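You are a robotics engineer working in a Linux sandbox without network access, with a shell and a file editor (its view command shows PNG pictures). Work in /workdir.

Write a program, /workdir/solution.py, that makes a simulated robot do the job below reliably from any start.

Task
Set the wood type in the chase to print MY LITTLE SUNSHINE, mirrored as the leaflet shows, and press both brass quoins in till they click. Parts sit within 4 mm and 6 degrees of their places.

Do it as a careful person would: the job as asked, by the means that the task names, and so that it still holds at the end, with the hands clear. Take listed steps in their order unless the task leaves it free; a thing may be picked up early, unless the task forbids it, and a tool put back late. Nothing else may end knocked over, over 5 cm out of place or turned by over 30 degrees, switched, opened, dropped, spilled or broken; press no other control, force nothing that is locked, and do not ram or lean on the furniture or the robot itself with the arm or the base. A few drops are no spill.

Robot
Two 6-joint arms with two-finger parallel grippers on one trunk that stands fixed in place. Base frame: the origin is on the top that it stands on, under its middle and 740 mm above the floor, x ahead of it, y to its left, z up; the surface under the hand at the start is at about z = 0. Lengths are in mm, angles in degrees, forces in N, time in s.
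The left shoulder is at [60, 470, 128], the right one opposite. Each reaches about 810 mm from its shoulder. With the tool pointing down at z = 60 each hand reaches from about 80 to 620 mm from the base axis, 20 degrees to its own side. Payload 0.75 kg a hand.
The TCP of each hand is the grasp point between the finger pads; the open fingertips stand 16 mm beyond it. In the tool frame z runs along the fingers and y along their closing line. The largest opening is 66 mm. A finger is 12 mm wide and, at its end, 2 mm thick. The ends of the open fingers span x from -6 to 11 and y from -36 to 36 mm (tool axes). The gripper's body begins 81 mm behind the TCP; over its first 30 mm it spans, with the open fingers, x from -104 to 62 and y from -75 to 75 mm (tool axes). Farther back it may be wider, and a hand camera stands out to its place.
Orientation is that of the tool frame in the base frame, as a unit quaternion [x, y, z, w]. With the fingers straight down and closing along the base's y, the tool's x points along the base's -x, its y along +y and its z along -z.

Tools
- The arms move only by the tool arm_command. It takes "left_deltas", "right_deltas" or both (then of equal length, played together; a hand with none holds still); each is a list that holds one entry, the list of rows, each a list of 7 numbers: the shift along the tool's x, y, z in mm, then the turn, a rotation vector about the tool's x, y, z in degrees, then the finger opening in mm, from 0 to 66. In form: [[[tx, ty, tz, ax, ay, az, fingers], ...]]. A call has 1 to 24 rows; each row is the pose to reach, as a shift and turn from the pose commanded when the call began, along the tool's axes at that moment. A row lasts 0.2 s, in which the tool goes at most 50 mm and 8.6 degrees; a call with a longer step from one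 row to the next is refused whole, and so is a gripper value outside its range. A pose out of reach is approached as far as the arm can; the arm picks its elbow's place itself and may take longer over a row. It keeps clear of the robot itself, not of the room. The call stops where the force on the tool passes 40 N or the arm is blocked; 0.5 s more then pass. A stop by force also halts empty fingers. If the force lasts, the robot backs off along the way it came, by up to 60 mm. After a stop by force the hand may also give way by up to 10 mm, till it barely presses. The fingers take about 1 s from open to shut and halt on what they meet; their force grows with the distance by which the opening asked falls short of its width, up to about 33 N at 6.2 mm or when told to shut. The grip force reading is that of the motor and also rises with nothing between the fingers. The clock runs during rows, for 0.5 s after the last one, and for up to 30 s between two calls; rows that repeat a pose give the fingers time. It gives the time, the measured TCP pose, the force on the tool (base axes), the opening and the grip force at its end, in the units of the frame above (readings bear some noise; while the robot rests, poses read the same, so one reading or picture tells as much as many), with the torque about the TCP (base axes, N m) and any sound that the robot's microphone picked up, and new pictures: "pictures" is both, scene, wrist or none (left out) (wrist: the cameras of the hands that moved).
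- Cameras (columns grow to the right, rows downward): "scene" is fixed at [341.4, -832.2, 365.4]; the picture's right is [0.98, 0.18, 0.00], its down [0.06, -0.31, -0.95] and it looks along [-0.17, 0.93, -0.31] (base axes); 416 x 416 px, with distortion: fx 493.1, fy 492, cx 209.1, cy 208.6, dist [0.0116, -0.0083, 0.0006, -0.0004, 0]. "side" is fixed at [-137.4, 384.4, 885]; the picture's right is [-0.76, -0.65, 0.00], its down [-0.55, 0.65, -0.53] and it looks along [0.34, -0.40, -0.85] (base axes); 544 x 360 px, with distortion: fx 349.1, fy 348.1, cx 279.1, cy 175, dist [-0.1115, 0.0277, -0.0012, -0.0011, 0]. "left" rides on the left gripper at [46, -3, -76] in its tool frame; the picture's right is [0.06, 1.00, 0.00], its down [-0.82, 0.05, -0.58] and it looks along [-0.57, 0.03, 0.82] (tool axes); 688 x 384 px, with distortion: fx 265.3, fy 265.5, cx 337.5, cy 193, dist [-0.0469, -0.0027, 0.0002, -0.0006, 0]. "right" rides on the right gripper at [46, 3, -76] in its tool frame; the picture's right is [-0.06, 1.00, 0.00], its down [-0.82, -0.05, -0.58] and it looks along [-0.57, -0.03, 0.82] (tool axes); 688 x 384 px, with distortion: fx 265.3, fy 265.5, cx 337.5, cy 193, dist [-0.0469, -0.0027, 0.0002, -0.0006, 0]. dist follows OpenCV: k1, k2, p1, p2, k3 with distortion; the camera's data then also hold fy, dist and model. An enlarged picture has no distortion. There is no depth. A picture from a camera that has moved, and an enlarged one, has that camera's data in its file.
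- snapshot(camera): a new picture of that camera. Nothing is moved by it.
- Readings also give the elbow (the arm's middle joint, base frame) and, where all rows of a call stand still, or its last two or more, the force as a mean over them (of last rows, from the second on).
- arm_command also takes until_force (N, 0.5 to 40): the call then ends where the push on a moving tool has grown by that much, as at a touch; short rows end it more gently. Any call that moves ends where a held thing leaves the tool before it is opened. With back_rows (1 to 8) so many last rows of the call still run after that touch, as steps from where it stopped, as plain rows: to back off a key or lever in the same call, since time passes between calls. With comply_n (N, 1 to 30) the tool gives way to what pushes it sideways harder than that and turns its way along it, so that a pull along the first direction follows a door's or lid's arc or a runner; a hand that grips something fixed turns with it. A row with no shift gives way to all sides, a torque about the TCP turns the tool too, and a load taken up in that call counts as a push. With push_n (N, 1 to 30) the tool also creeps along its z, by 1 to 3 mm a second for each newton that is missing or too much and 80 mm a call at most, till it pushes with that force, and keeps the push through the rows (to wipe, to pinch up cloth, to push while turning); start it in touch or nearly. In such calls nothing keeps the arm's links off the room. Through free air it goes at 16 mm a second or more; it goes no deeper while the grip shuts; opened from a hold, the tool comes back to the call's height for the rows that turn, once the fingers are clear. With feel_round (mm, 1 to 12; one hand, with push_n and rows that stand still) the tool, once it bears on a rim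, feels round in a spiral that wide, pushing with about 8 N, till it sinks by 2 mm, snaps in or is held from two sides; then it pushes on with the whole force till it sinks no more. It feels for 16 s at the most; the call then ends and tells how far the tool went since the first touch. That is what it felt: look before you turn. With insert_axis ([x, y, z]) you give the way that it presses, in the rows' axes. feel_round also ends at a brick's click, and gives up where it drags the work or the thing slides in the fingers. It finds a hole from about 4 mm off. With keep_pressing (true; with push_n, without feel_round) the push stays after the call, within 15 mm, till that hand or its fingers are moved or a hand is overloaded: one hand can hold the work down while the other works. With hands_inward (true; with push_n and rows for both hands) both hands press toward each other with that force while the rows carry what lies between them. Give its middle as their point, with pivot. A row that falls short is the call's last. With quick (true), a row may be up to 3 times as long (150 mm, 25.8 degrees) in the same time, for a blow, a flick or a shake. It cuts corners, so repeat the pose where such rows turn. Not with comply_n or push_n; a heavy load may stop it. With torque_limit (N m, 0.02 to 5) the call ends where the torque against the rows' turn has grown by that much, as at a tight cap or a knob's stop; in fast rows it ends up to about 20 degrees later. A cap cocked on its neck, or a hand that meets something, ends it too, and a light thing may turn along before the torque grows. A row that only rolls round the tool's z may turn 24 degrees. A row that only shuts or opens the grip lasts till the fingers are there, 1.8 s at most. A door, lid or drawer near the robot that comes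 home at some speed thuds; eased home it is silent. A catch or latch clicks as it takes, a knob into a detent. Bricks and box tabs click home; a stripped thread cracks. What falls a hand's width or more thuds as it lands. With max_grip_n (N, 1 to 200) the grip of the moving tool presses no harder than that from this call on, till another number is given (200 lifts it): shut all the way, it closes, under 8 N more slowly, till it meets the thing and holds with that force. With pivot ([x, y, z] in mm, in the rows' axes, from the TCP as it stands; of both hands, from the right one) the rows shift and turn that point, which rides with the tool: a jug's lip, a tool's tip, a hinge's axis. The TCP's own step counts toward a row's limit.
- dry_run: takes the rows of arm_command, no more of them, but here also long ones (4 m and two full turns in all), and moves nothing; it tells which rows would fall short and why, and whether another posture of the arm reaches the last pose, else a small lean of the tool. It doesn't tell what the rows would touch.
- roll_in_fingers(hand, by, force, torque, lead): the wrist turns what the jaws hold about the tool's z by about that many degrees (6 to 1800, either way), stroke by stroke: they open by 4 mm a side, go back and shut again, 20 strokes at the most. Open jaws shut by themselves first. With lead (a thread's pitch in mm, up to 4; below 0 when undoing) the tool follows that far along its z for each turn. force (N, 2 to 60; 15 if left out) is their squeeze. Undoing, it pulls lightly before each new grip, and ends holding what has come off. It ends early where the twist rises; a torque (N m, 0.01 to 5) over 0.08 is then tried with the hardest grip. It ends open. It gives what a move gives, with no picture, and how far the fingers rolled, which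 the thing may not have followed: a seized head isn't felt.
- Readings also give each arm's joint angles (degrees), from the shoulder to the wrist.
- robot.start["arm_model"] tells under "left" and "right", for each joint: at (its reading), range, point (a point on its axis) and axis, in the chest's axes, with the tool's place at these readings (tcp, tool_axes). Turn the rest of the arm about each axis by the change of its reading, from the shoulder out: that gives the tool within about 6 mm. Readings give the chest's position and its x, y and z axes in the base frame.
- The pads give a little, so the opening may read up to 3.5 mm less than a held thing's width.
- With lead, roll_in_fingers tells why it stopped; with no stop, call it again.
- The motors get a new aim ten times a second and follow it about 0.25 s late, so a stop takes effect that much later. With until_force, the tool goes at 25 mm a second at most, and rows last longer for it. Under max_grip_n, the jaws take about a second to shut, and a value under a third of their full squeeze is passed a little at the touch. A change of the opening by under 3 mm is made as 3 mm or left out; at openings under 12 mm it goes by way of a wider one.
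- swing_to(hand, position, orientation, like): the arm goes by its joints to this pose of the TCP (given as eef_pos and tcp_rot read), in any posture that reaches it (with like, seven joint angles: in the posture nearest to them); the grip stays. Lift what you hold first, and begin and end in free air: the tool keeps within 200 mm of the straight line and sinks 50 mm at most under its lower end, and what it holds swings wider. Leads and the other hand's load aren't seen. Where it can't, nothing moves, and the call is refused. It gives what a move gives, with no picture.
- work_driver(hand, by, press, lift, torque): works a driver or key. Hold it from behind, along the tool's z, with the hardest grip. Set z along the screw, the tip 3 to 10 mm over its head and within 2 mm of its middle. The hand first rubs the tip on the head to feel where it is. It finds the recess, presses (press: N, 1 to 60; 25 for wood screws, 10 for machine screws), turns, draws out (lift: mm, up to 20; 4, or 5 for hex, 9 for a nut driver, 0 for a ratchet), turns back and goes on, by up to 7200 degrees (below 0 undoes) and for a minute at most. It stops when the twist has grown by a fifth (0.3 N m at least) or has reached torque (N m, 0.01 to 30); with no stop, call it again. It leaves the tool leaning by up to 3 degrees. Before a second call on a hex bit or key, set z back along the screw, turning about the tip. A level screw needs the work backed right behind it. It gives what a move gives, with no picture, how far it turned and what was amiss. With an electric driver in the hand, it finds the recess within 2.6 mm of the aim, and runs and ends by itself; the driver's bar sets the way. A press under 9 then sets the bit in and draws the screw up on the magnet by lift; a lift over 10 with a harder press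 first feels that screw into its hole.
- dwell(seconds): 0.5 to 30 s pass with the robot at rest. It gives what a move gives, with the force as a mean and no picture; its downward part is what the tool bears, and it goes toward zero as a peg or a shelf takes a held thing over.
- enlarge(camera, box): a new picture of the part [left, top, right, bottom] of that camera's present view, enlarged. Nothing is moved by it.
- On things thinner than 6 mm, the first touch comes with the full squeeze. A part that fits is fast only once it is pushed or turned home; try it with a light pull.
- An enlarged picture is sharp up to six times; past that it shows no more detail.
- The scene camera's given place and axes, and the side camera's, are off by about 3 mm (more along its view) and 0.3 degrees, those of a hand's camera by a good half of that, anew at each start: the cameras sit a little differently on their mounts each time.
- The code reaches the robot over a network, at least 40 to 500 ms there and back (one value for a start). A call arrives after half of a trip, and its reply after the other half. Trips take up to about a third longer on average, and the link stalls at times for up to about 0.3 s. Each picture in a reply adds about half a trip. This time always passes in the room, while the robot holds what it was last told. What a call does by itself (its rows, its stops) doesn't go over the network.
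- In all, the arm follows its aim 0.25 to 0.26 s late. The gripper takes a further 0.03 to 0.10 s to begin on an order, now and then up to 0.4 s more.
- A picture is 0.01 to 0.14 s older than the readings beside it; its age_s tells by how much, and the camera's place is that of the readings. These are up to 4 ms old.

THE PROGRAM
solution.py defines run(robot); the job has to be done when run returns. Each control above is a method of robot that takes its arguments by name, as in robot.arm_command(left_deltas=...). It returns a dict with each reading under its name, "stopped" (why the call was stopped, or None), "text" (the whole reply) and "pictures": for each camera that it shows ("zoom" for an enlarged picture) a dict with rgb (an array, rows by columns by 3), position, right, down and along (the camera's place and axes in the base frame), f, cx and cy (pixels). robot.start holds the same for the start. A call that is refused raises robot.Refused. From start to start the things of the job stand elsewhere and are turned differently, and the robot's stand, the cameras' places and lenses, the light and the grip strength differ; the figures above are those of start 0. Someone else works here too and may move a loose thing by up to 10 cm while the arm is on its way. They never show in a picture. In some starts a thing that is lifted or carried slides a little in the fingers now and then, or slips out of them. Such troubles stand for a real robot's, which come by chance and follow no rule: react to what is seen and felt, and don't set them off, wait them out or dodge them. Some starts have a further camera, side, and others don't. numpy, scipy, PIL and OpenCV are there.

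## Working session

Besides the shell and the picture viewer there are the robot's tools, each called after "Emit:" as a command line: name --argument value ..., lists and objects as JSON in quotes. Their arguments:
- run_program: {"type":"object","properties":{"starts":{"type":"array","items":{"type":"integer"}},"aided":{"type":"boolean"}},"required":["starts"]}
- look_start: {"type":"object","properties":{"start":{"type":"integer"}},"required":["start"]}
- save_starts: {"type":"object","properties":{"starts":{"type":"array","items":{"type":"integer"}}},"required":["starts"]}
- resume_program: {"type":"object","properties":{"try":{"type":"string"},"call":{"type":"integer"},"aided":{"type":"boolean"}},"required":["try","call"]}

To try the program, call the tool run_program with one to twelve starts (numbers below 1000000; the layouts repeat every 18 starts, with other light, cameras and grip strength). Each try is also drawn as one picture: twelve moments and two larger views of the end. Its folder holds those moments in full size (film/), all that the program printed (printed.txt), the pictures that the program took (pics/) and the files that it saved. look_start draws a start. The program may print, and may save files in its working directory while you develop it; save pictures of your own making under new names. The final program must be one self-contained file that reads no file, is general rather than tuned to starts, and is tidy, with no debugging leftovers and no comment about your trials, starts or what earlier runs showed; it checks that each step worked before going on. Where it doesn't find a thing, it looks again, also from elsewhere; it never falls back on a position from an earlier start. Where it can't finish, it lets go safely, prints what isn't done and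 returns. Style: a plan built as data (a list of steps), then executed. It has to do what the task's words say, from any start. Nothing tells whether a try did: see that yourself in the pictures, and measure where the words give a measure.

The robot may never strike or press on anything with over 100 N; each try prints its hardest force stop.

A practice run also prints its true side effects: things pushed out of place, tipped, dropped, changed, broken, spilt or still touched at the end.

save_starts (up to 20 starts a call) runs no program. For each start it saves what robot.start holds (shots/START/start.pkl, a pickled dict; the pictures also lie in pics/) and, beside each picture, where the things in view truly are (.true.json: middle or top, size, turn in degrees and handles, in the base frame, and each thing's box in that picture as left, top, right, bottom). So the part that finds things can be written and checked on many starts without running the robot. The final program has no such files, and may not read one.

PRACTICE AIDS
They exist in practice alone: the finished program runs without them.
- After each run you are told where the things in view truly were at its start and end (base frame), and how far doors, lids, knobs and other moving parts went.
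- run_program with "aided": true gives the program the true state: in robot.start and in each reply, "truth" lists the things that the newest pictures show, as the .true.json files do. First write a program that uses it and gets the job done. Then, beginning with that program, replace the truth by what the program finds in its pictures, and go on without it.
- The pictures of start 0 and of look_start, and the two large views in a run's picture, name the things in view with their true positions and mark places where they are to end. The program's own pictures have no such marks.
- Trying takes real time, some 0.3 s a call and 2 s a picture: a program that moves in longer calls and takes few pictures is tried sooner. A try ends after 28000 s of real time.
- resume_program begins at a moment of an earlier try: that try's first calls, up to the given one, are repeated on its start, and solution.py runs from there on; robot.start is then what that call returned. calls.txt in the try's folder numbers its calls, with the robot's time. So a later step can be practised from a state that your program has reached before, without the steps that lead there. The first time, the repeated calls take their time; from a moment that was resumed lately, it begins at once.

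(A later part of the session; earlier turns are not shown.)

```bash
cd /workdir; cat src/c_chase.py src/d_parts.py
```

```text
# ======================================================================================
# The chase: finding it in a picture, and using it as the gauge for both arms
# ======================================================================================

Sighting = namedtuple("Sighting", "T information share count")


def chase_outline(eye, fine):
    """Points on the chase's edges, with tangents, outward directions and the change of tone there."""
    rows = []

    def add(axis, at, low, high, outward, redder, wall=0.0, z=0.0):
        facing = (eye[axis] - at) * outward
        tone = (0, redder, 0)
        if wall and facing > 0:
            if not fine:
                z -= wall
            elif facing / eye[2] * wall < 1:
                return
            else:
                tone = (-0.4, 0, 0)
        for t in np.arange(low + 2, high - 1.9, 3):
            point = (at, t, z) if axis == 0 else (t, at, z)
            rows.append((point, (Y, X)[axis], (X, Y)[axis] * outward, tone))

    (wide, long), (inner_wide, inner_long) = CHASE_HALF, CHASE_INNER_HALF
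    for s, (middle, end) in zip((1, -1), CHANNELS):
        add(0, s * wide, -long, long, s, 1, FRAME_HEIGHT, FRAME_LIP)
        add(1, s * long, -wide, wide, s, 1, FRAME_HEIGHT, FRAME_LIP)
        add(0, s * inner_wide, -inner_long, inner_long, s, -1)
        add(0, middle - CHANNEL_HALF, -inner_long, end, 1, -1, CHANNEL_DEPTH)
        add(0, middle + CHANNEL_HALF, -inner_long, end, -1, -1, CHANNEL_DEPTH)
        add(1, end, middle - CHANNEL_HALF, middle + CHANNEL_HALF, -1, -1, CHANNEL_DEPTH)
        add(1, -inner_long, s * 40 - 4, s * 40 + 4, 1, 1)
    add(1, inner_long, -inner_wide, inner_wide, 1, -1)
    add(1, -inner_long, -12, 12, 1, 1)
    return [np.array(column, float) for column in zip(*rows)]


def spot_chase(view):
    """Roughly where the blue-green frame with its brown furniture lies in a picture."""
    xs, ys = np.arange(40, 480, 2.0), np.arange(-300, 300, 2.0)
    points = grid(xs, ys, CHASE_TOP)
    seen = view.shows(points)
    if seen.sum() < 500:
        return None
    red = sample(view.tones, view.project(points))[..., 1]
    red = (np.clip(red - np.median(red[seen]), -0.3, 0.3) * seen).astype(np.float32)
    patch = grid(np.arange(-110, 111, 2), np.arange(-140, 141, 2), 0)
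    best, T = -np.inf, None
    for yaw in range(-30, 31, 2):
        x, y, _ = np.moveaxis(patch @ rot(Z * yaw), -1, 0)
        model = np.zeros(x.shape, np.float32)
        model[(abs(x) < CHASE_HALF[0]) & (abs(y) < CHASE_HALF[1])] = -1
        model[(abs(x) < CHASE_INNER_HALF[0]) & (abs(y) < CHASE_INNER_HALF[1])] = 0.7
        for middle, end in CHANNELS:
            model[(abs(x - middle) < CHANNEL_HALF) & (y > -CHASE_INNER_HALF[1]) & (y < end)] = -0.3
        match = cv2.filter2D(red, -1, model, borderType=cv2.BORDER_CONSTANT)
        if match.max() > best:
            i, j = np.unravel_index(match.argmax(), match.shape)
            best, T = match.max(), pose(points[i, j], rot(Z * yaw))
    return T


def fit_chase(view, guess, reaches=(8, 6, 4, 2.5, 1.5, 1.2), spread=(30, 30, 15, 4, 4, 6)):
    """Fits the chase's edges in a picture, beginning at the guess."""
    x, T = np.zeros(6), guess
    for reach in reaches:
        points, tangents, outward, tone = chase_outline(carry(inv(T), view.eye), reach < 2)
        seen = view.shows(carry(T, points))
        if seen.sum() < 30:
            return None
        points, tone, R = points[seen], tone[seen], T[:3, :3]
        found, across, score = find_edges(view, carry(T, points), tangents[seen] @ R.T, outward[seen] @ R.T,
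                                          reach, lambda change: (change * tone[:, None]).sum(-1))
        scale = view.scale(carry(T, points))
        weights = np.clip(score / 0.03, 0, 1) ** 2

        def misfit(x):
            return ((view.project(carry(guess @ screw(x), points)) - found) * across).sum(1)

        x, information = adjust(misfit, x, spread, weights, np.maximum(0.15 * reach * scale, 0.4))
        T = guess @ screw(x)
    good = (np.abs(misfit(x)) < np.maximum(1, 0.45 * scale)) & (weights > 0.3)
    return Sighting(T, information, good.mean(), good.sum())


class Gauge:
    """Learns the errors of the joint readings and camera mounts from pictures of the chase."""

    # Per arm: six joint offsets, the camera's mount, the arm's foot. Then the chase: x, y, yaw.
    ARM_SPREAD = [1.5, 1, 1, 3, 2, 3] + [1.5] * 3 + [0.25] * 3 + [0.5] * 3 + [0.05] * 3
    SPREAD = np.array(ARM_SPREAD * 2 + [30, 30, 5])

    def __init__(self, arms, chase):
        self.arms, self.guess = arms, chase
        self.x = np.zeros(len(self.SPREAD))
        self.records = []

    @property
    def chase(self):
        return self._chase(self.x)

    def _chase(self, x):
        return self.guess @ pose((x[-3], x[-2], 0), rot(Z * x[-1]))

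    def _errors(self, x, arm):
        return x[:-3].reshape(2, -1)[self.arms.index(arm)]

    def add(self, arm, view, sighting):
        root = np.linalg.cholesky(sighting.information / sighting.count + 1e-9 * np.eye(6)).T
        self.records.append((arm, view.joints, inv(view.T) @ sighting.T, root))

    def _misfit(self, x, record):
        arm, joints, seen, root = record
        camera = arm.camera_pose(joints, self._errors(x, arm))
        return root @ unscrew(inv(camera @ seen) @ self._chase(x))

    def solve(self):
        """Updates both arms. Gives each picture's misfit, about in pixels."""
        for _ in range(4):
            A = np.diag(1 / self.SPREAD ** 2)
            b, sizes = A @ self.x, []
            for record in self.records:
                r, J = slope(lambda x: self._misfit(x, record), self.x)
                sizes.append(np.linalg.norm(r))
                w = 8 / (1 + (sizes[-1] / max(1.5, np.median(sizes))) ** 2)
                A, b = A + w * J.T @ J, b + w * J.T @ r
            self.x = self.x - np.linalg.solve(A, b)
        for arm in self.arms:
            arm.errors = self._errors(self.x, arm)
        return np.array([np.linalg.norm(self._misfit(self.x, record)) for record in self.records])


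# ======================================================================================
# Parts: boxes with dark marks on one face. A part's frame has its origin in the middle of
# the body, x along its width, y toward the top of the letter and z out of the face.
# ======================================================================================

TONE_WEIGHTS = np.array([1, 2.5, 1.5], np.float32)
EDGE_ALONG = np.repeat(np.eye(3), 4, 0)
EDGE_FACES = np.array([[s * np.roll(e, 1), t * np.roll(e, 2)]
                       for e in np.eye(3) for s in (-1, 1) for t in (-1, 1)])
CUBE_TURNS = Rotation.create_group("O").as_matrix().round()
CORNERS = np.array(list(itertools.product((-1, 1), repeat=3)))


class Kind:
    """The shape of one kind of part."""

    def __init__(self, name, width, height, relief, marks):
        self.name, self.relief = name, relief
        self.half = np.array([width, PART_LENGTH, height]) / 2
        self.marks = [np.array([corner.split(",") for corner in ring.split()], float) / 10
                      for ring in marks.split(";") if ring]

    def template(self, eye=Z):
        """The face at two pixels per mm, bright where it looks bare from the eye (in the part's frame)."""
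        wide = int(self.half[0] * 2 - 2)
        image = np.full((41 * 4, (2 * wide + 1) * 4), 255, np.uint8)
        middle = (np.array(image.shape[::-1]) - 1) / 2
        for height in np.linspace(0, self.relief, 4):
            shift = -height * eye[:2] / eye[2]
            cv2.fillPoly(image, [np.int32(np.round((ring + shift) * 8 + middle)) for ring in self.marks], 0)
        image = cv2.resize(image, None, fx=0.25, fy=0.25, interpolation=cv2.INTER_AREA).astype(np.float32)
        return cv2.GaussianBlur(image, (0, 0), 0.7)

    @cached_property
    def symmetric(self):
        """Whether half a turn leaves it looking the same."""
        return abs(self.template() - self.template()[::-1, ::-1]).mean() < 10

    @cached_property
    def mark_outline(self):
        """Points on the foot of the marks' edges, with tangents and outward directions."""
        rows = []
        for ring in self.marks:
            for a, b in zip(ring, np.roll(ring, -1, 0)):
                length = np.linalg.norm(b - a)
                along, count = np.r_[(b - a) / length, 0], int(length / 2.2)
                for t in (np.arange(count) + 0.5) / max(count, 1):
                    point = np.r_[a + t * (b - a), self.half[2]]
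                    rows.append((point, along, np.cross(along, Z)))
        return [np.array(column) for column in zip(*rows)]


KINDS = {name: Kind(name, *shape) for name, shape in SHAPES.items()}

# What a picture shows of a part. Kind is None where no marks were read. Share tells how much of the
# box's outline was found, match how well the marks agree.
Part = namedtuple("Part", "kind T half share match")


def facing(half, eye):
    """How squarely the two faces beside each edge of a box look at the eye (in the box's frame)."""
    reach = np.einsum("efj,...j->...ef", EDGE_FACES, eye) - np.einsum("efj,...j->...ef", abs(EDGE_FACES), half)
    return reach / np.linalg.norm(eye, axis=-1)[..., None, None]


def edge_maps(view, middle, size, directions=24):
    """For each direction, how surely an edge runs that way: maps around a point, two pixels per mm."""
    step = view.scale(middle) / 2
    offsets = np.arange(-size, size + 1) * step
    pixels = view.project(middle) + np.stack(np.meshgrid(offsets, offsets), -1)
    tones = sample(cv2.GaussianBlur(view.tones, (0, 0), 0.55 * step), pixels) * TONE_WEIGHTS
    gx, gy = cv2.Sobel(tones, -1, 1, 0, scale=1 / 8), cv2.Sobel(tones, -1, 0, 1, scale=1 / 8)
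    inside = ((pixels > 0) & (pixels < view.size - 1)).all(-1)
    u, v = np.meshgrid(np.arange(-6, 7), np.arange(-6, 7))

    def stroke(c, s, length, beside=0.0):
        kernel = np.exp(-0.5 * ((u * c + v * s) / length) ** 2 - 2 * (v * c - u * s - beside) ** 2)
        return (kernel / kernel.sum()).astype(np.float32)

    maps = []
    for turn in np.arange(directions, dtype=np.float32) * np.pi / directions:
        c, s = np.cos(turn), np.sin(turn)
        across = np.linalg.norm(cv2.filter2D(gy * c - gx * s, -1, stroke(c, s, 3)), axis=2)
        along = cv2.filter2D(np.linalg.norm(gx * c + gy * s, axis=2), -1, stroke(c, s, 3))
        flanks = cv2.filter2D(across, -1, (stroke(c, s, 0.6, -2.2) + stroke(c, s, 0.6, 2.2)) / 2)
        ridge = np.maximum(across - flanks, 0) ** 2
        sure = ridge / (ridge + (0.003 + 0.7 * along) ** 2) * inside
        maps.append(cv2.GaussianBlur(np.maximum(sure, 0.8 * cv2.dilate(sure, None)), (0, 0), 0.5))
    return (np.array(maps) * 255).astype(np.uint8), step


def search_boxes(view, middle, reach, boxes, keep=4):
    """Slides boxes (axes, half sizes, height of the middle) over a picture. Gives the best distinct ones."""
    axes, halves, heights = (np.array(column, float) for column in zip(*boxes))
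    slack, size = int(2 * reach), int(2 * reach) + 52
    maps, step = edge_maps(view, middle, size)
    windows = sliding_window_view(maps, (2 * slack + 1,) * 2, axis=(1, 2))
    pixel, ray = view.project(middle), middle - view.eye
    places = view.eye + ray * ((heights - view.eye[2]) / ray[2])[:, None]
    faces = facing(halves, np.einsum("nij,ni->nj", axes, view.eye - places))
    centres, along = EDGE_FACES.sum(1) * (halves[:, None] - BEVEL), EDGE_ALONG * halves[:, None]
    ends = np.einsum("nij,nekj->neki", axes, np.stack([centres - along, centres + along], 2))
    ends = (view.project(places[:, None, None] + ends) - pixel) / step + size - slack
    run = ends[:, :, 1] - ends[:, :, 0]
    plain = np.where(faces.min(-1) > 0, np.minimum(faces.min(-1) / 0.1, 1), faces.max(-1) > 0)
    weights = (np.linalg.norm(run, axis=-1) * plain).astype(np.float32)
    weights /= 765 * (weights.sum(1, keepdims=True) + 50)
    way = np.round(np.arctan2(run[..., 1], run[..., 0]) / np.pi * len(maps)).astype(int) % len(maps)
    spots = np.round(ends[:, :, :1] + run[:, :, None] * [[0.2], [0.5], [0.8]]).astype(int).clip(0, 104)
    best, where = np.zeros(len(axes)), np.zeros(len(axes), int)
    for first in range(0, len(axes), 60):
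        some = slice(first, first + 60)
        sure = windows[way[some, :, None], spots[some, ..., 1], spots[some, ..., 0]].sum(2, dtype=np.uint16)
        scores = (weights[some, None] @ sure.reshape(len(sure), 12, -1).astype(np.float32))[:, 0]
        best[some], where[some] = scores.max(1), scores.argmax(1)
    found = []
    for i in np.argsort(-best)[:150]:
        shift = (np.array(divmod(where[i], 2 * slack + 1))[::-1] - slack) * step
        T = pose(view.on_level(pixel + shift, heights[i]), axes[i])
        corners = view.project(carry(T, CORNERS * halves[i])) / (2 * step)
        if all(np.linalg.norm(corners[:, None] - other, axis=-1).min(1).max() > 2.5 for *_, other in found):
            found.append((best[i], T, halves[i], corners))
            if len(found) == keep:
                break
    return [box[:3] for box in found]


def resting_boxes(levels, widths, tilts=(0,)):
    """Boxes of these widths in every way that they can stand, lie or lean on these levels."""
    boxes = []
    for tilt in tilts:
        for lean in range(0, 360, 30) if tilt else [0]:
            for yaw in range(0, 180, 6 if tilt else 4):
                R = rot(rot(Z * lean) @ X * tilt) @ rot(Z * yaw)
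                for width in widths:
                    for half in ([width / 2, 11, 10.6], [10.5, 11, width / 2]):
                        boxes += [(R, half, level + abs(R[2]) @ half) for level in levels]
    return boxes


def box_outline(half, eye):
    """Points on the edges of a box that stand out as seen from the eye, in half sizes."""
    rows = []
    for along, faces, seen in zip(EDGE_ALONG, EDGE_FACES, facing(half, eye)):
        if seen.max() > 0 and not 0 < seen.min() < 0.1:
            for t in np.linspace(-1, 1, 9) * (1 - 1.5 / (along @ half)):
                rows.append((faces.sum(0) + along * t, along, faces.sum(0)))
    return [np.array(column) for column in zip(*rows)]


def fit_part(view, guess, half, spread, kind=None, reaches=(1.5, 1, 0.8)):
    """Fits the edges of a box, and of its marks if the kind is known. Else its size is fitted too."""
    x = np.zeros(9)
    spread = np.r_[spread, [1e-3 if kind else 1.0] * 3]
    for reach in reaches:
        T = guess @ screw(x)
        eye, R = carry(inv(T), view.eye), T[:3, :3]
        points, tangents, outward = box_outline(half + x[6:], eye)
        bevel, marks = BEVEL * outward, np.zeros(len(points), bool)
        if kind and kind.marks and unit(eye - Z * half[2])[2] > 0.3:
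            more = kind.mark_outline
            on_top = (more[2] @ eye < 0)[:, None] * Z * kind.relief
            points, tangents, outward, bevel, marks = (np.concatenate(pair) for pair in zip(
                (points, tangents, outward, bevel, marks),
                ((more[0] + on_top) / half, more[1], more[2], 0 * more[2], np.ones(len(more[0]), bool))))
        seen = view.shows(carry(T, points * half), 0.004)
        if seen.sum() < 20:
            return None
        points, bevel, marks = points[seen], bevel[seen], marks[seen]

        def placed(x):
            return carry(guess @ screw(x), points * (half + x[6:]) - bevel)

        def strength(change):
            return np.where(marks[:, None], change @ [0.5, 1.5, 1.5], np.linalg.norm(change * TONE_WEIGHTS, axis=-1))

        found, across, score = find_edges(view, placed(x), tangents[seen] @ R.T, outward[seen] @ R.T, reach, strength)
        scale = view.scale(T[:3, 3])

        def misfit(x):
            return ((view.project(placed(x)) - found) * across).sum(1)

        x, _ = adjust(misfit, x, spread, np.clip(score / 0.015, 0, 1) ** 2, max(0.2 * reach * scale, 0.4))
    good = (np.abs(misfit(x)) < max(0.8, 0.25 * scale)) & (score > 0.008)
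    T = guess @ screw(x)
    match = match_face(view, T, kind, 0)[0] if kind else 0.0
    return Part(kind, T, half + x[6:], good[~marks].sum() / max((~marks).sum(), 25), match)


def match_face(view, T, kind, slack):
    """How well the picture shows a kind's marks at the pose T, shifted by up to slack half mm; and the shift."""
    face = carry(T, Z * kind.half[2])
    eye = unit(view.eye - face) @ T[:3, :3]
    if not kind.marks or eye[2] < 0.3:
        return 0.0, np.zeros(3)
    template = kind.template(eye)
    xs, ys = (np.arange(-(n // 2) - slack, n // 2 + slack + 1) / 2 for n in template.shape[::-1])
    points = face + grid(xs, ys, 0).transpose(1, 0, 2) @ T[:3, :3].T
    bare = sample(view.smooth, view.project(points)) @ np.float32([1, 0, -0.7])
    if bare.std() < 0.08 * bare.mean():
        return 0.0, np.zeros(3)
    match = cv2.matchTemplate(bare, template, cv2.TM_CCOEFF_NORMED)
    row, column = np.unravel_index(match.argmax(), match.shape)
    return float(match.max()), np.array([column - slack, row - slack, 0]) / 2


def name_box(view, box):
    """The part that a fitted box is, if the picture shows its marks."""
    guesses = []
    for turn in CUBE_TURNS:
        for kind in KINDS.values():
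            if np.abs(abs(turn.T) @ box.half - kind.half).max() < 1.8:
                T = box.T @ pose(R=turn)
                T = T @ pose(Z * (abs(turn[:, 2]) @ box.half - kind.half[2]))
                match, shift = match_face(view, T, kind, 3)
                guesses.append((match, T @ pose(shift), kind))
    guesses.sort(key=lambda guess: -guess[0])
    parts = [fit_part(view, T, kind.half, (3, 3, 3, 4, 4, 4), kind) for match, T, kind in guesses[:2] if match > 0.5]
    return max((part for part in parts if part and part.match > 0.8), key=lambda part: part.match, default=None)


def read_part(view, middle, reach, levels):
    """The part near a point, named if its marks show; None if no box is there."""
    best, least = None, 0.7
    for widths, tilts in (((12, 14, 16, 18, 20), (0,)), ((13, 16, 19), (13, 26, 39))):
        found = search_boxes(view, middle, reach, resting_boxes(levels, widths, tilts))
        for score, T, half in found:
            box = score > max(0.45, found[0][0] - 0.08) and fit_part(view, T, half, (2, 2, 2, 3, 3, 4))
            if box:
                named = name_box(view, box)
                if named and named.share > 0.55 and named.share + 2 * named.match > 2.4:
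                    return named
                if box.share > least:
                    best, least = box, box.share
        if found[0][0] < 0.42 or least > 0.85:
            break
        least += 0.1
    return best


def same_part(view, known, box):
    """The known part at the pose of a box, if the box has its size and lies about as it did."""
    turn = max(CUBE_TURNS, key=lambda turn: np.trace(known.T[:3, :3].T @ box.T[:3, :3] @ turn))
    T = box.T @ pose(R=turn)
    change = unscrew(inv(known.T) @ T)
    if (np.linalg.norm(change.reshape(2, 3), axis=1) > (9, 20)).any() or abs(abs(turn.T) @ box.half - known.half).max() > 1.3:
        return None
    if known.kind.marks and is_bare(view, box, T[:3, 2]):
        return None
    return fit_part(view, T, known.kind.half, (2, 2, 2, 2, 2, 2), known.kind, (1, 0.8))


def same_shape(box, kind):
    """The box as a part of that kind with its face as high as can be, if the sizes agree."""
    errors = [abs(abs(turn.T) @ box.half - kind.half).max() - 0.25 * (box.T[2, :3] @ turn[:, 2]) for turn in CUBE_TURNS]
    if min(errors) < 1:
        return box._replace(kind=kind, T=box.T @ pose(R=CUBE_TURNS[np.argmin(errors)]), half=kind.half)
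    return None


def is_bare(view, box, side):
    """Whether the picture shows the face of a box that looks toward side well, and without marks."""
    turn = max(CUBE_TURNS, key=lambda turn: side @ box.T[:3, :3] @ turn[:, 2])
    T, half = box.T @ pose(R=turn), abs(turn.T) @ box.half
    points = carry(T, grid(*(np.linspace(-1, 1, 21) * (h - 2.5) for h in half[:2]), half[2]))
    seen = view.shows(points)
    if unit(view.eye - points[10, 10]) @ T[:3, 2] < 0.33 or seen.mean() < 0.7:
        return False
    bare = sample(view.smooth, view.project(points)) @ np.float32([1, 0, -0.7])
    dark = cv2.morphologyEx(bare, cv2.MORPH_BLACKHAT, np.ones((13, 13)))
    return np.percentile(dark[seen], 90) < 0.2 * np.median((bare + dark)[seen])
```

```bash
cd /workdir; cat src/e_arm.py src/f_bench.py
```

```text
# ======================================================================================
# Arms: soft joints are commanded ahead of their goal, by their sag and their friction
# ======================================================================================

WIDE_OPEN = 66.0
FINGERTIP = np.array([3.0, 0, 16])      # the middle between the fingers' ends, in the tool frame


class Stopped(Exception):
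    """A move ended early."""


class Arm:
    """One arm. Its poses are true ones: the errors that the gauge has found are taken out."""

    # Degrees of sag per 100 mm of lever of the elbow, the wrist and the tool; degrees of friction.
    SAG = np.array([[0, 0, 0], [0.11, 0.14, 0.1], [0, 0.06, 0.06], [0, 0, 0.28], [0, 0, 0.08], [0, 0, 0]])
    FRICTION, FRICTION_BY_LEVER = np.array([0.15, 0.3, 0.38, 0.1, 0.24, 0.2]), np.array([0, 0.2, 0.06, 0, 0, 0])
    LOWEST, HIGHEST = np.array([-170, -98, 20, -80, 12, -168]), np.array([170, 66, 165, 80, 121, 168])

    def __init__(self, robot, side):
        self.robot, self.side = robot, side
        self.sign = 1 if side == "left" else -1
        self.chain = Chain(robot.start, side)
        self.errors = np.zeros(18)
        self.read(robot.start)
        self.lens = View(robot.start["pictures"][side])
        self.mount = inv(self.chain.forward(self.q)) @ self.lens.reported
        self.aim, self.sense, self.grip = self.q, np.zeros(6), WIDE_OPEN
        self.held = None            # the part in the fingers, with its pose in the tool frame

    def read(self, reply):
        """Takes the joints from a reply, made finer with the help of the tool's pose."""
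        q = np.array(reply[f"{self.side}_joint angles"])[Chain.JOINTS]
        T, J = self.chain.jacobian(q)
        turn = Rotation.from_quat(reply[f"{self.side}_tcp_rot"]).as_matrix() @ T[:3, :3].T
        error = np.r_[reply[f"{self.side}_eef_pos"] - T[:3, 3], rotvec(turn)]
        weighted = J.T / np.repeat([0.08, 0.15], 3) ** 2
        self.q = q + np.linalg.solve(weighted @ J + np.eye(6) / 0.04 ** 2, weighted @ error)
        self.opening = reply[f"{self.side}_grip_width"]
        self.reply = reply

    def tool_pose(self, q):
        return screw(self.errors[12:]) @ self.chain.forward(q + self.errors[:6])

    @property
    def T(self):
        return self.tool_pose(self.q)

    def camera_pose(self, q, errors):
        return screw(errors[12:]) @ self.chain.forward(q + errors[:6]) @ self.mount @ screw(errors[6:12])

    def joints(self, T, near=None):
        """The joint readings that go with a pose, or None if it is out of reach."""
        T = inv(screw(self.errors[12:])) @ T
        q = self.chain.solve(T) if near is None else self.chain.refine(T, near + self.errors[:6])
        return None if q is None else q - self.errors[:6]

    def reach(self, T):
        """The same, but only well within the joints' ranges and with room for the elbow."""
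        q = self.joints(T)
        within = q is not None and (q > self.LOWEST).all() and (q < self.HIGHEST).all()
        return q if within and self.elbow_room(q) > 5 else None

    def elbow_room(self, q):
        """How much farther the elbow may swing out; a wall may stand right beside the arm's foot."""
        return 540 - abs(self.chain.frames(q)[2][2, 1])

    def lead(self, q, sense):
        """How far the command has to be ahead for the joints to move in that sense; 0 holds them."""
        T, axes, points = self.chain.frames(q)
        arms = np.array([points[2], points[4], T[:3, 3]]) - points[:, None]
        levers = (np.cross(arms, Z) * axes[:, None]).sum(-1) / 100
        return (self.SAG * levers).sum(1) + sense * (self.FRICTION + self.FRICTION_BY_LEVER * abs(levers[:, 2]))

    def send(self, aims, grip=None, **options):
        """Plays joint commands as rows, with more rows between those that lie far apart."""
        self.grip = self.grip if grip is None else float(np.clip(grip, 0, WIDE_OPEN))
        aims = list(aims)
        while aims:
            origin, rows = inv(self.chain.forward(self.aim)), [np.zeros(6)]
            while aims:
                row = unscrew(origin @ self.chain.forward(aims[0]))
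                count = int(max(np.linalg.norm((row - rows[-1]).reshape(2, 3), axis=1) / (49, 8.5))) + 1
                if len(rows) > 1 and (len(rows) + count > 25 or np.linalg.norm(row[3:]) > 160):
                    break
                rows += list(np.linspace(rows[-1], row, count + 1)[1:])
                self.aim = aims.pop(0)
            deltas = {f"{self.side}_deltas": [[[*map(float, row), self.grip] for row in rows[1:]]]}
            self.read(self.robot.arm_command(**deltas, **options))
            if self.reply["stopped"]:
                raise Stopped(self.reply["stopped"])

    def follow(self, path, grip=None, rest=2):
        """Moves the joints through a list of places, a row each, then rests for some rows."""
        aims, last = [], self.q
        for q in path:
            self.sense = np.clip(self.sense + (q - last) / 0.06, -1, 1)
            aims.append(q + self.lead(q, self.sense))
            last = q
        self.send(aims + aims[-1:] * rest, grip)

    def line(self, poses, step, start=None):
        """Joint places along straight lines through the poses, step mm apart."""
        path, q, last = [], self.q, self.T if start is None else start
        for T in poses:
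            shift, turn = T[:3, 3] - last[:3, 3], rotvec(T[:3, :3] @ last[:3, :3].T)
            count = int(max(np.linalg.norm(shift) / step, np.linalg.norm(turn) / min(step, 7))) + 1
            for t in np.arange(1, count + 1) / count:
                q = self.joints(pose(last[:3, 3] + t * shift, rot(t * turn) @ last[:3, :3]), q)
                if q is None:
                    raise Stopped("out of reach")
                path.append(q)
            last = T
        return path

    def glide(self, *poses, step=20, grip=None, rest=2):
        self.follow(self.line(poses, step), grip, rest)

    def settle(self, T, tolerance, tries=5):
        """Corrects the joints till the fingertips lie within the tolerance (mm, base axes) of a pose."""
        goal = self.line([T], 50)[-1]
        for _ in range(tries):
            off = carry(self.T, FINGERTIP) - carry(T, FINGERTIP)
            if (abs(off) < tolerance).all() and np.linalg.norm(rotvec(self.T[:3, :3] @ T[:3, :3].T)) < 0.8:
                return True
            need = goal - self.q
            sense = np.sign(need) * (abs(need) > 0.06)
            lead = self.lead(goal, sense)
            felt = np.clip(self.aim - self.q, lead - 0.6, lead + 0.6)
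            lead, self.sense = np.where(sense * self.sense > 0.5, felt, lead), sense
            self.send([goal + lead] * 3)
        return False

    def relax(self, grip=None):
        """Stays where it is and stops pushing. Then the fingers go to grip."""
        self.sense = np.zeros(6)
        self.send([self.q + self.lead(self.q, 0)])
        if grip is not None:
            self.send([self.aim], grip)

    def swing(self, q):
        """Goes by the joints through free air. This also makes the commanded pose known."""
        self.aim, self.sense = q + self.lead(q, 0), np.zeros(6)
        T = self.chain.forward(self.aim)
        self.read(self.robot.swing_to(hand=self.side, position=T[:3, 3].tolist(),
                                      orientation=Rotation.from_matrix(T[:3, :3]).as_quat().tolist(),
                                      like=np.insert(self.aim, 2, 0).tolist()))

    def recover(self):
        """After a stop the commanded pose is unknown: rises clear, and sets it anew."""
        for _ in range(3):
            self.aim, self.sense = self.q + self.lead(self.q, 0), np.zeros(6)
            with contextlib.suppress(Stopped):
                if self.T[2, 3] < 100:
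                    self.glide(shifted(self.T, Z * (120 - self.T[2, 3])))
                break
        self.swing(self.q)

    def _view(self, picture):
        view = View(picture)
        q = self.chain.refine(view.reported @ inv(self.mount), self.q)
        view.joints = self.q if q is None else q
        view.mount, view.T = self.mount @ screw(self.errors[6:12]), self.camera_pose(view.joints, self.errors)
        view.opening = self.opening + (4 if self.held else 0)
        return view

    def snapshot(self):
        return self._view(self.robot.snapshot(camera=self.side)["pictures"][self.side])

    def expect(self, T):
        """The view that the camera would have with the tool at T. It holds no picture of its own."""
        view = copy.copy(self.lens)
        view.mount, view.opening = self.mount @ screw(self.errors[6:12]), WIDE_OPEN
        view.T = T @ view.mount
        return view

    def zoom(self, point, span=70):
        """An enlarged picture of span mm around a point."""
        view = self.expect(self.T)
        half = min(max(32, view.scale(point) * span / 2), view.size[1] / 2 - 1)
        middle = np.clip(view.project(point), half, view.size - half - 1)
        box = [int(edge) for edge in np.r_[middle - half, middle + half]]
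        return self._view(self.robot.enlarge(camera=self.side, box=box)["pictures"]["zoom"])


def hand_points(opening):
    """Points on the hand's surface (tool frame), each with the room that it needs."""
    points = []
    for z in (16, 12, 8, 3, -3, -10, -20, -35, -50):
        wide, thick = min(5.2 + 0.39 * (16 - z), 25), 2.5 + 0.3 * (16 - z)
        points += [(3 + x * wide, side * (opening / 2 + y), z, 0.5 + 0.06 * (16 - z))
                   for x in (-1, 0, 1) for y in (0, thick) for side in (-1, 1)]
    points += [(x, y, -70, 6) for x in (-25, 0, 22) for y in range(-75, 76, 15)]
    points += [(x, y, -68, 6) for x in (40, 60) for y in (-12, 0, 12)]
    points += [(x, y, z, 6) for x, z in ((-50, -105), (-68, -100), (-86, -93), (-104, -85), (-116, -108), (-100, -135))
               for y in range(-26, 27, 13)]
    points += [(x, y, z, 12) for x in (-45, 45) for y, z in ((-75, -100), (75, -100), (-45, -160), (45, -160),
                                                           (-45, -235), (45, -235))]
    points = np.array(points, float)
    return points[:, :3], points[:, 3]


# ======================================================================================
# The bench: what stands where, and what room there is
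# ======================================================================================

MAT_TOP = 7.0
MAT_MIDDLE, MAT_HALF = np.array([67.0, 0]), np.array([155.0, 335.0])      # in the chase's frame
LEAFLET = pose((242, 0, -CHASE_TOP), rot(Y * 32)) @ pose((40, 0, 150)), np.array([40.0, 222, 170])
SEAT = -CHANNEL_DEPTH

# The robot's post and the feet of its arms: pose, half sizes, and a radius that rounds them in x and y.
ROBOT_SOLIDS = [(pose(), (0, 0, 45), 52), (pose(), (0, 0, 110), 38),
                (pose((0, 0, 80), rot(Y * -27)) @ pose(Z * 250), (0, 0, 250), 30)]
for _y in (-470, 470):
    ROBOT_SOLIDS += [(pose((60, _y, 0)), (0, 0, 18), 112), (pose((60, _y, 0)), (0, 0, 170), 68),
                     (pose((-80, _y, 0)), (75, 55, 65), 0), (pose((0, 1.45 * _y, 0)), (900, 100, 900), 0)]


def part_box(part):
    """The pose and half sizes of a part together with its raised marks."""
    relief = Z * (part.kind.relief / 2 if part.kind else 0)
    return part.T @ pose(relief), part.half + relief


def overlap(part, other):
    """Whether two parts lie in each other, so that they can't both be there."""
    return box_distance(other.T, other.half, carry(part.T, CORNERS * part.half * 0.5)).min() < 0


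def upward(T):
    """The axis of a frame that is nearest to straight up, in that frame."""
    axis = abs(T[2, :3]).argmax()
    return np.eye(3)[axis] * np.sign(T[2, axis])


class Bench:
    """The chase, the parts that lie about and those that are set."""

    def __init__(self, chase):
        self.chase = chase
        self.loose = []
        self.rows = [[] for _ in CHANNELS]

    @property
    def parts(self):
        return self.loose + sum(self.rows, [])

    def forget(self, part):
        self.loose = [other for other in self.loose if other is not part]

    def fixtures(self):
        """The robot, the mat, the leaflet, the chase and the wall behind them."""
        mat = self.chase @ pose(np.r_[MAT_MIDDLE, -CHASE_TOP])
        return ROBOT_SOLIDS + [(mat, (*MAT_HALF + 2, MAT_TOP), 0), (self.chase @ LEAFLET[0], LEAFLET[1], 0),
                               (*self.chase_box(), 0), (self.chase @ pose(X * 500), (100, 900, 900), 0)]

    def chase_box(self):
        return self.chase @ pose(Z * -10), np.array([*CHASE_HALF, 10 + FRAME_LIP])

    def distance(self, points, without=None):
        """How far each point is from the table and all that stands on it."""
        solids = self.fixtures() + [(*part_box(part), 0) for part in self.parts if part is not without]
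        T, half, radius = (np.array(column, float) for column in zip(*solids))
        d = abs((points - T[:, None, :3, 3]) @ T[:, :3, :3]) - half[:, None]
        beside = np.linalg.norm(np.maximum(d[..., :2], 0), axis=-1) + np.minimum(d[..., :2].max(-1), 0)
        d = np.stack([beside - radius[:, None], d[..., 2]], -1)
        outside = np.linalg.norm(np.maximum(d, 0), axis=-1) + np.minimum(d.max(-1), 0)
        return np.minimum(outside.min(0), points[:, 2])

    def beyond_mat(self, points):
        """How far points lie outside the mat's outline; below zero on it."""
        return (abs(carry(inv(self.chase), points)[..., :2] - MAT_MIDDLE) - MAT_HALF).max(-1)

    def room(self, T, opening, without=None):
        """The room to spare around the hand at T. Off the mat its body keeps above whatever may lie there."""
        points, needs = hand_points(opening)
        points = carry(T, points)
        room = self.distance(points, without) - needs
        off_mat = (needs > 5) & (self.beyond_mat(points) > 20)
        return min(room.min(), (points[off_mat, 2] - 50).min(initial=np.inf))

    def levels(self, point):
        """The heights on which something may rest near a point."""
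        off_chase = (abs(carry(inv(self.chase), point)[:2]) - CHASE_HALF).max()
        off_mat = self.beyond_mat(point)
        off_type = min((np.linalg.norm((part.T[:3, 3] - point)[:2]) for part in sum(self.rows, [])), default=np.inf)
        levels = {0.0: off_mat > -15, MAT_TOP: off_mat < 15 and off_chase > -15, CHASE_TOP: off_chase < 15,
                  CHASE_TOP + SEAT: off_chase < 0, CHASE_TOP + SEAT + 23: off_type < 25}
        return [level for level, possible in levels.items() if possible]

    def blockers(self, point, reach, without=None):
        """The boxes that may hide something near a point, a little smaller than they are."""
        boxes = [part_box(part) for part in self.parts
                 if part is not without and np.linalg.norm(part.T[:3, 3] - point) < reach]
        return [(T, half - 0.3) for T, half in boxes]

    def sites(self, part, near):
        """Free places on the mat, the roomiest first."""
        xs, ys = (np.arange(middle - half + 30, middle + half - 25, 20) for middle, half in zip(MAT_MIDDLE, MAT_HALF))
        points = carry(self.chase, grid(xs, ys, MAT_TOP + 11 - CHASE_TOP).reshape(-1, 3))
        room = np.minimum((abs(carry(inv(self.chase), points)[:, :2]) - CHASE_HALF).max(1), 60)
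        for other in self.loose:
            if other is not part:
                room = np.minimum(room, np.linalg.norm((points - other.T[:3, 3])[:, :2], axis=1) - 14)
        merit = np.where(room > 24, room - 0.08 * np.linalg.norm(points - near, axis=1), -np.inf)
        while merit.max() > -np.inf:
            best = points[merit.argmax()]
            merit[np.linalg.norm(points - best, axis=1) < 45] = -np.inf
            yield np.r_[best[:2], MAT_TOP]

    def may_hold_parts(self, points):
        """Which points of the table are neither under the leaflet nor under the robot."""
        local = carry(inv(self.chase), points)
        free = (local[..., 0] < 238) | (abs(local[..., 1]) > 228)
        for x, y, radius in ((0, 0, 60), (60, 470, 115), (60, -470, 115), (-80, 470, 85), (-80, -470, 85)):
            free &= np.hypot(points[..., 0] - x, points[..., 1] - y) > radius
        return free


def corner_terms(view, points):
    """For a grid of points, the direction of the sharp edges that the picture has there."""
    tones = cv2.GaussianBlur(sample(view.tones, view.project(points)) * TONE_WEIGHTS, (0, 0), 0.7)
    gx, gy = cv2.Sobel(tones, -1, 1, 0, scale=1 / 8), cv2.Sobel(tones, -1, 0, 1, scale=1 / 8)
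    gx, gy = gx - cv2.blur(gx, (9, 9)), gy - cv2.blur(gy, (9, 9))
    terms = np.dstack([(gx * gx).sum(2), (gx * gy).sum(2), (gy * gy).sum(2)])
    return terms / (terms[..., :1] + terms[..., 2:] + np.float32(0.025 ** 2))


def corner_map(terms, free):
    """How much the free surroundings of each point have edges in more than one direction."""
    counted = cv2.erode(free.astype(np.uint8), np.ones((3, 3)))
    a, b, c = cv2.split(cv2.GaussianBlur(terms * counted[..., None], (0, 0), 7))
    return (a + c) / 2 - np.hypot((a - c) / 2, b)
```

```bash
cd /workdir; cat src/g_look.py
```

```text
# ======================================================================================
# Getting about, and looking for the parts
# ======================================================================================

TRAVEL_HEIGHT = 48.0        # a hand and its load keep above this on their way
TABLE_X, TABLE_Y = (-80, 580), (-470, 470)


class Unfinished(Exception):
    """A step can't be done."""


class Robot:
    """Both arms over the bench. One works while the other waits at its own side."""

    def __init__(self, robot):
        self.robot = robot
        self.arms = [Arm(robot, "right"), Arm(robot, "left")]
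        self.bench = Bench(pose((300, 0, CHASE_TOP)))
        self.working = None

    @staticmethod
    def rest_pose(arm):
        return pose((240, arm.sign * 370, 230), hand_down(0))

    def park(self):
        if self.working:
            self.travel(self.working, self.rest_pose(self.working))
            self.working = None

    def outline(self, arm, T):
        """Points on a hand at T and on its load, and the room that they need."""
        points, needs = hand_points(arm.opening)
        if arm.held:
            points = np.vstack([points, carry(arm.held.T, CORNERS * arm.held.half)])
            needs = np.r_[needs, [2] * len(CORNERS)]
        return carry(T, points), needs

    def raised(self, arm, T):
        """The pose T, raised as far as travel needs."""
        return shifted(T, Z * max(0, TRAVEL_HEIGHT - self.outline(arm, T)[0][:, 2].min()))

    def route(self, arm, T, goal, arch, straight):
        """Joint places from here to the goal, and the least room along them."""
        start, path, room = arm.T[:3, 3], [], np.inf
        count = int(max((np.linalg.norm(T[:3, 3] - start) + 2 * arch) / 38, abs(goal - arm.q).max() / 8)) + 2
        for t in np.arange(1, count + 1) / count:
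            q = arm.q + t * (goal - arm.q)
            here = arm.tool_pose(q)
            wanted = start + t * (T[:3, 3] - start) + Z * arch * min(1, 4 * t, 4 - 4 * t)
            here[:3, 3] = wanted if straight else np.r_[here[:2, 3], wanted[2]]
            q = arm.joints(here, q)
            if q is None or q[2] < 8 or q[4] > 124 or arm.elbow_room(q) < min(0, arm.elbow_room(arm.q)):
                return None, -np.inf
            path.append(q)
            if t < 1:
                points, needs = self.outline(arm, here)
                room = min(room, (self.bench.distance(points) - needs).min())
        return path, room

    def travel(self, arm, T, grip=None):
        """Takes a hand to a pose in free air, on a way with room."""
        if self.working is not arm:
            self.park()
            self.working = arm
        goal = arm.joints(T)
        best, most = None, -1.0
        for arch, straight in itertools.product((0, 25, 70, 140), (True, False)) if goal is not None else ():
            path, room = self.route(arm, T, goal, arch, straight)
            if room > most:
                best, most = path, room
            if room > 8:
                break
        if best is None:
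            raise Stopped("no way with room")
        arm.follow(best, grip, rest=3)

    def fits(self, arm, T, opening=WIDE_OPEN, without=None, room=0.0):
        """The joints for a pose that the arm reaches and that has room for the hand, or None."""
        if np.linalg.norm(carry(T, arm.chain.wrist) - arm.chain.shoulder) > arm.chain.span:
            return None
        return arm.reach(T) if self.bench.room(T, opening, without) > room else None

    def effort(self, arm, q):
        """About the seconds that it takes an arm to get to these joints."""
        return abs(q - arm.q).max() / 40 + 3 * (self.working not in (None, arm))

    # ---------------------------------------------------------------- the chase as gauge

    def find_chase(self):
        for x, y in ((190, 60), (110, 160), (280, 120), (190, 200)):
            for arm in self.arms:
                arm.swing(arm.joints(pose((x, arm.sign * y, 250), hand_down(0, 10))))
                self.working = arm
                self.robot.dwell(seconds=0.5)
                view = arm.snapshot()
                guess = spot_chase(view)
                seen = guess is not None and fit_chase(view, guess)
                if seen and seen.share > 0.6 and seen.count > 150:
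                    yaw = np.degrees(np.arctan2(seen.T[1, 0], seen.T[0, 0]))
                    return pose((*seen.T[:2, 3], CHASE_TOP), rot(Z * yaw))
                arm.swing(arm.joints(self.rest_pose(arm)))
        raise Unfinished("the chase wasn't found")

    def gauge_poses(self, arm, count):
        """Postures, as unlike as may be, from which the hand camera sees the chase."""
        options = []
        corners = carry(self.bench.chase, grid(np.linspace(-50, 50, 3), np.linspace(-105, 105, 7), 0).reshape(-1, 3))
        for yaw, toward, aside, distance in itertools.product(range(-135, 181, 45), (-30, 0, 25), (-25, 0, 25), (130, 230)):
            R = rot(X * toward * arm.sign) @ rot(Y * aside) @ hand_down(yaw)
            T = pose(self.bench.chase[:3, 3] - R @ [-0.12 * distance, 0, distance], R)
            if arm.sign * T[1, 3] > -90 and arm.expect(T).shows(corners).mean() > 0.7:
                q = self.fits(arm, T, room=50)
                if q is not None:
                    options.append((q, T))
        joints = np.array([q for q, _ in options]) / [15, 15, 20, 25, 25, 110]
        chosen = [int(np.linalg.norm(joints - joints.mean(0), axis=1).argmin())]
        while len(chosen) < min(count, len(options)):
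            chosen.append(int(np.linalg.norm(joints[:, None] - joints[chosen], axis=-1).min(1).argmax()))
        return [options[i][1] for i in sorted(chosen, key=lambda i: joints[i, 5])]

    def calibrate(self):
        """Finds the chase, and learns from pictures of it where both hands truly are."""
        for arm in self.arms:
            arm.swing(arm.joints(self.rest_pose(arm)))
        self.bench.chase = self.find_chase()
        gauge = Gauge(self.arms, self.bench.chase)
        for count in (10, 16):
            for arm in sorted(self.arms, key=lambda arm: arm is not self.working):
                for T in self.gauge_poses(arm, count):
                    self.travel(arm, T, WIDE_OPEN)
                    view = arm.snapshot()
                    guess = spot_chase(view)
                    seen = guess is not None and fit_chase(view, guess)
                    if seen and seen.share > 0.6 and seen.count > 120:
                        gauge.add(arm, view, seen)
            misfits = gauge.solve()
            self.bench.chase = gauge.chase
            agreeing = [record[0] for record, misfit in zip(gauge.records, misfits) if misfit < 1.5]
            if min(agreeing.count(arm) for arm in self.arms) >= 7:
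                return
        raise Unfinished("the pictures of the chase don't agree")

    # ---------------------------------------------------------------- the parts

    def observe(self, arm, point, known=None, reach=10):
        """Enlarges a place and notes the part that is there. It replaces the known one, if one is given."""
        bench, view = self.bench, arm.zoom(point)
        view.blockers = bench.blockers(point, 60, known)
        view.blockers = [box for box in view.blockers if np.linalg.norm(box[0][:3, 3] - point) > 14]
        part = read_part(view, point, reach, bench.levels(point))
        if part and part.kind is None and np.linalg.norm((part.T[:3, 3] - point)[:2]) > 0.6 * reach:
            again = read_part(view, part.T[:3, 3], reach, bench.levels(part.T[:3, 3]))
            part = again if again and (again.kind or again.share > part.share) else part
        if part and known and known.kind and part.kind is None:
            part = same_part(view, known, part) or part
        bench.forget(known)
        if part is None or any(overlap(part, other) for other in sum(bench.rows, [])):
            return None, view
        if part.kind is None and any(other.kind and overlap(part, other) for other in bench.loose):
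            return None, view
        bench.loose = [other for other in bench.loose if not overlap(part, other)] + [part]
        return part, view

    def scan(self, arm, around=None, radius=0, skip_chase=True, skip_named=True):
        """Examines all that may be a part in the hand camera's view, or in a circle of it."""
        bench, view = self.bench, arm.snapshot()
        points = grid(np.arange(*TABLE_X, 1.5), np.arange(*TABLE_Y, 1.5), 15)
        free = bench.may_hold_parts(points) & (unit(view.eye - points)[..., 2] > 0.55)
        if around is not None:
            free &= np.linalg.norm(points - around, axis=-1) < radius + 20
        free[free] = view.shows(points[free], 0.025)
        if not free.any():
            return
        rows, columns = (slice(max(at.min() - 10, 0), at.max() + 10) for at in free.nonzero())
        points, free = points[rows, columns], free[rows, columns]
        terms, tried = corner_terms(view, points), np.zeros(free.shape, bool)
        explained = [part_box(part) for part in sum(bench.rows, []) + bench.loose * skip_named if part.kind]
        explained += [bench.chase_box()] * skip_chase
        if arm.held:
            explained.append(part_box(arm.held._replace(T=view.tool @ arm.held.T)))
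        for _ in range(25):
            for T, half in explained:
                free &= ~box_hides(T, half + 3, view.eye, view.eye + 2 * (points - view.eye))
            explained, corners = [], corner_map(terms, free)
            corners[tried | (corners < cv2.dilate(corners, np.ones((7, 7))))] = 0
            best = np.unravel_index(corners.argmax(), corners.shape)
            if corners[best] < 0.18:
                break
            tried |= np.linalg.norm(points - points[best], axis=-1) < 14
            if view.shows(points[best] + 11 * CORNERS).mean() > 0.7:
                part, _ = self.observe(arm, points[best], reach=12)
                explained = [part_box(part)] if part else []

    def survey(self, done, near=None):
        """Looks over the table, or only around a point, till done() says so."""
        cells = grid(np.arange(*TABLE_X, 25), np.arange(*TABLE_Y, 25), 15).reshape(-1, 3)
        cells = cells[self.bench.may_hold_parts(cells)]
        if near is None:
            wanted = np.exp(-np.maximum(self.bench.beyond_mat(cells), 0) / 120)
        else:
            wanted = np.exp(-(np.linalg.norm(cells - near, axis=1) / 110) ** 2) * 4
        options = []
        for x, y, yaw in itertools.product(np.arange(-10, 480, 70) + 70 * self.random.random(),
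                                           np.arange(-20, 400, 90) + 40 * self.random.random(), range(-90, 181, 90)):
            for arm in self.arms:
                T = pose((x, arm.sign * y, 150), hand_down(yaw, 10))
                q = self.fits(arm, T, room=15)
                if q is not None:
                    view = arm.expect(T)
                    seen = view.shows(cells[:, None] + 16 * CORNERS[1::2]).all(1) & (unit(view.eye - cells)[:, 2] > 0.66)
                    options.append((arm, T, q, seen))
        while not done():
            arm, T, q, seen = max(options, key=lambda o: wanted[o[3]].sum() / (6 + self.effort(o[0], o[2])))
            if wanted[seen].sum() < 1.5:
                break
            wanted[seen] = 0
            self.travel(arm, T, WIDE_OPEN)
            self.scan(arm)

    def identify(self, box):
        """Looks at the sides of a box with a bare top till its marks show. Gives what it is then."""
        up = upward(box.T)
        sides = [box.T[:3, :3] @ side for side in np.vstack([np.eye(3), -np.eye(3)]) if side @ up == 0]
        used = []
        for _ in range(7):
            middle, options = box.T[:3, 3], []
            for heading, height, pitch, aside in itertools.product(range(0, 360, 30), (42, 58), (0, -20), (0, -40, 40)):
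                way = rot(Z * heading) @ rot(Y * -height) @ X
                gain = sum(np.clip((way @ side - 0.3) / 0.3, 0, 1) for side in sides)
                if gain > 0.3 and all(angle(way, other) > 15 for other in used):
                    R = hand_down(heading + 180 + aside, pitch)
                    options += [(gain, arm, pose(middle + 200 * way - R @ arm.mount[:3, 3], R), way) for arm in self.arms]
            choices = []
            for gain, arm, T, way in sorted(options, key=lambda option: -option[0]):
                view = arm.expect(T)
                view.blockers = self.bench.blockers(middle, 80, box) + [(self.bench.chase @ LEAFLET[0], LEAFLET[1])]
                if arm.sign * T[1, 3] > -120 and view.shows(carry(box.T, CORNERS * box.half)).mean() > 0.8:
                    q = self.fits(arm, T, room=12)
                    if q is not None:
                        choices.append((gain / (6 + self.effort(arm, q)), arm, T, way))
                        if len(choices) > 20:
                            break
            if not choices:
                break
            _, arm, T, way = max(choices, key=lambda choice: choice[0])
            used.append(way)
            self.travel(arm, T, WIDE_OPEN)
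            part, view = self.observe(arm, middle, box)
            if part is None or part.kind:
                return part
            box = part
            sides = [side for side in sides if not is_bare(view, box, side)]
            if not sides:
                break
        blank = not sides and same_shape(box, KINDS["blank"])
        if blank:
            self.bench.forget(box)
            self.bench.loose.append(blank)
        return blank or box
```

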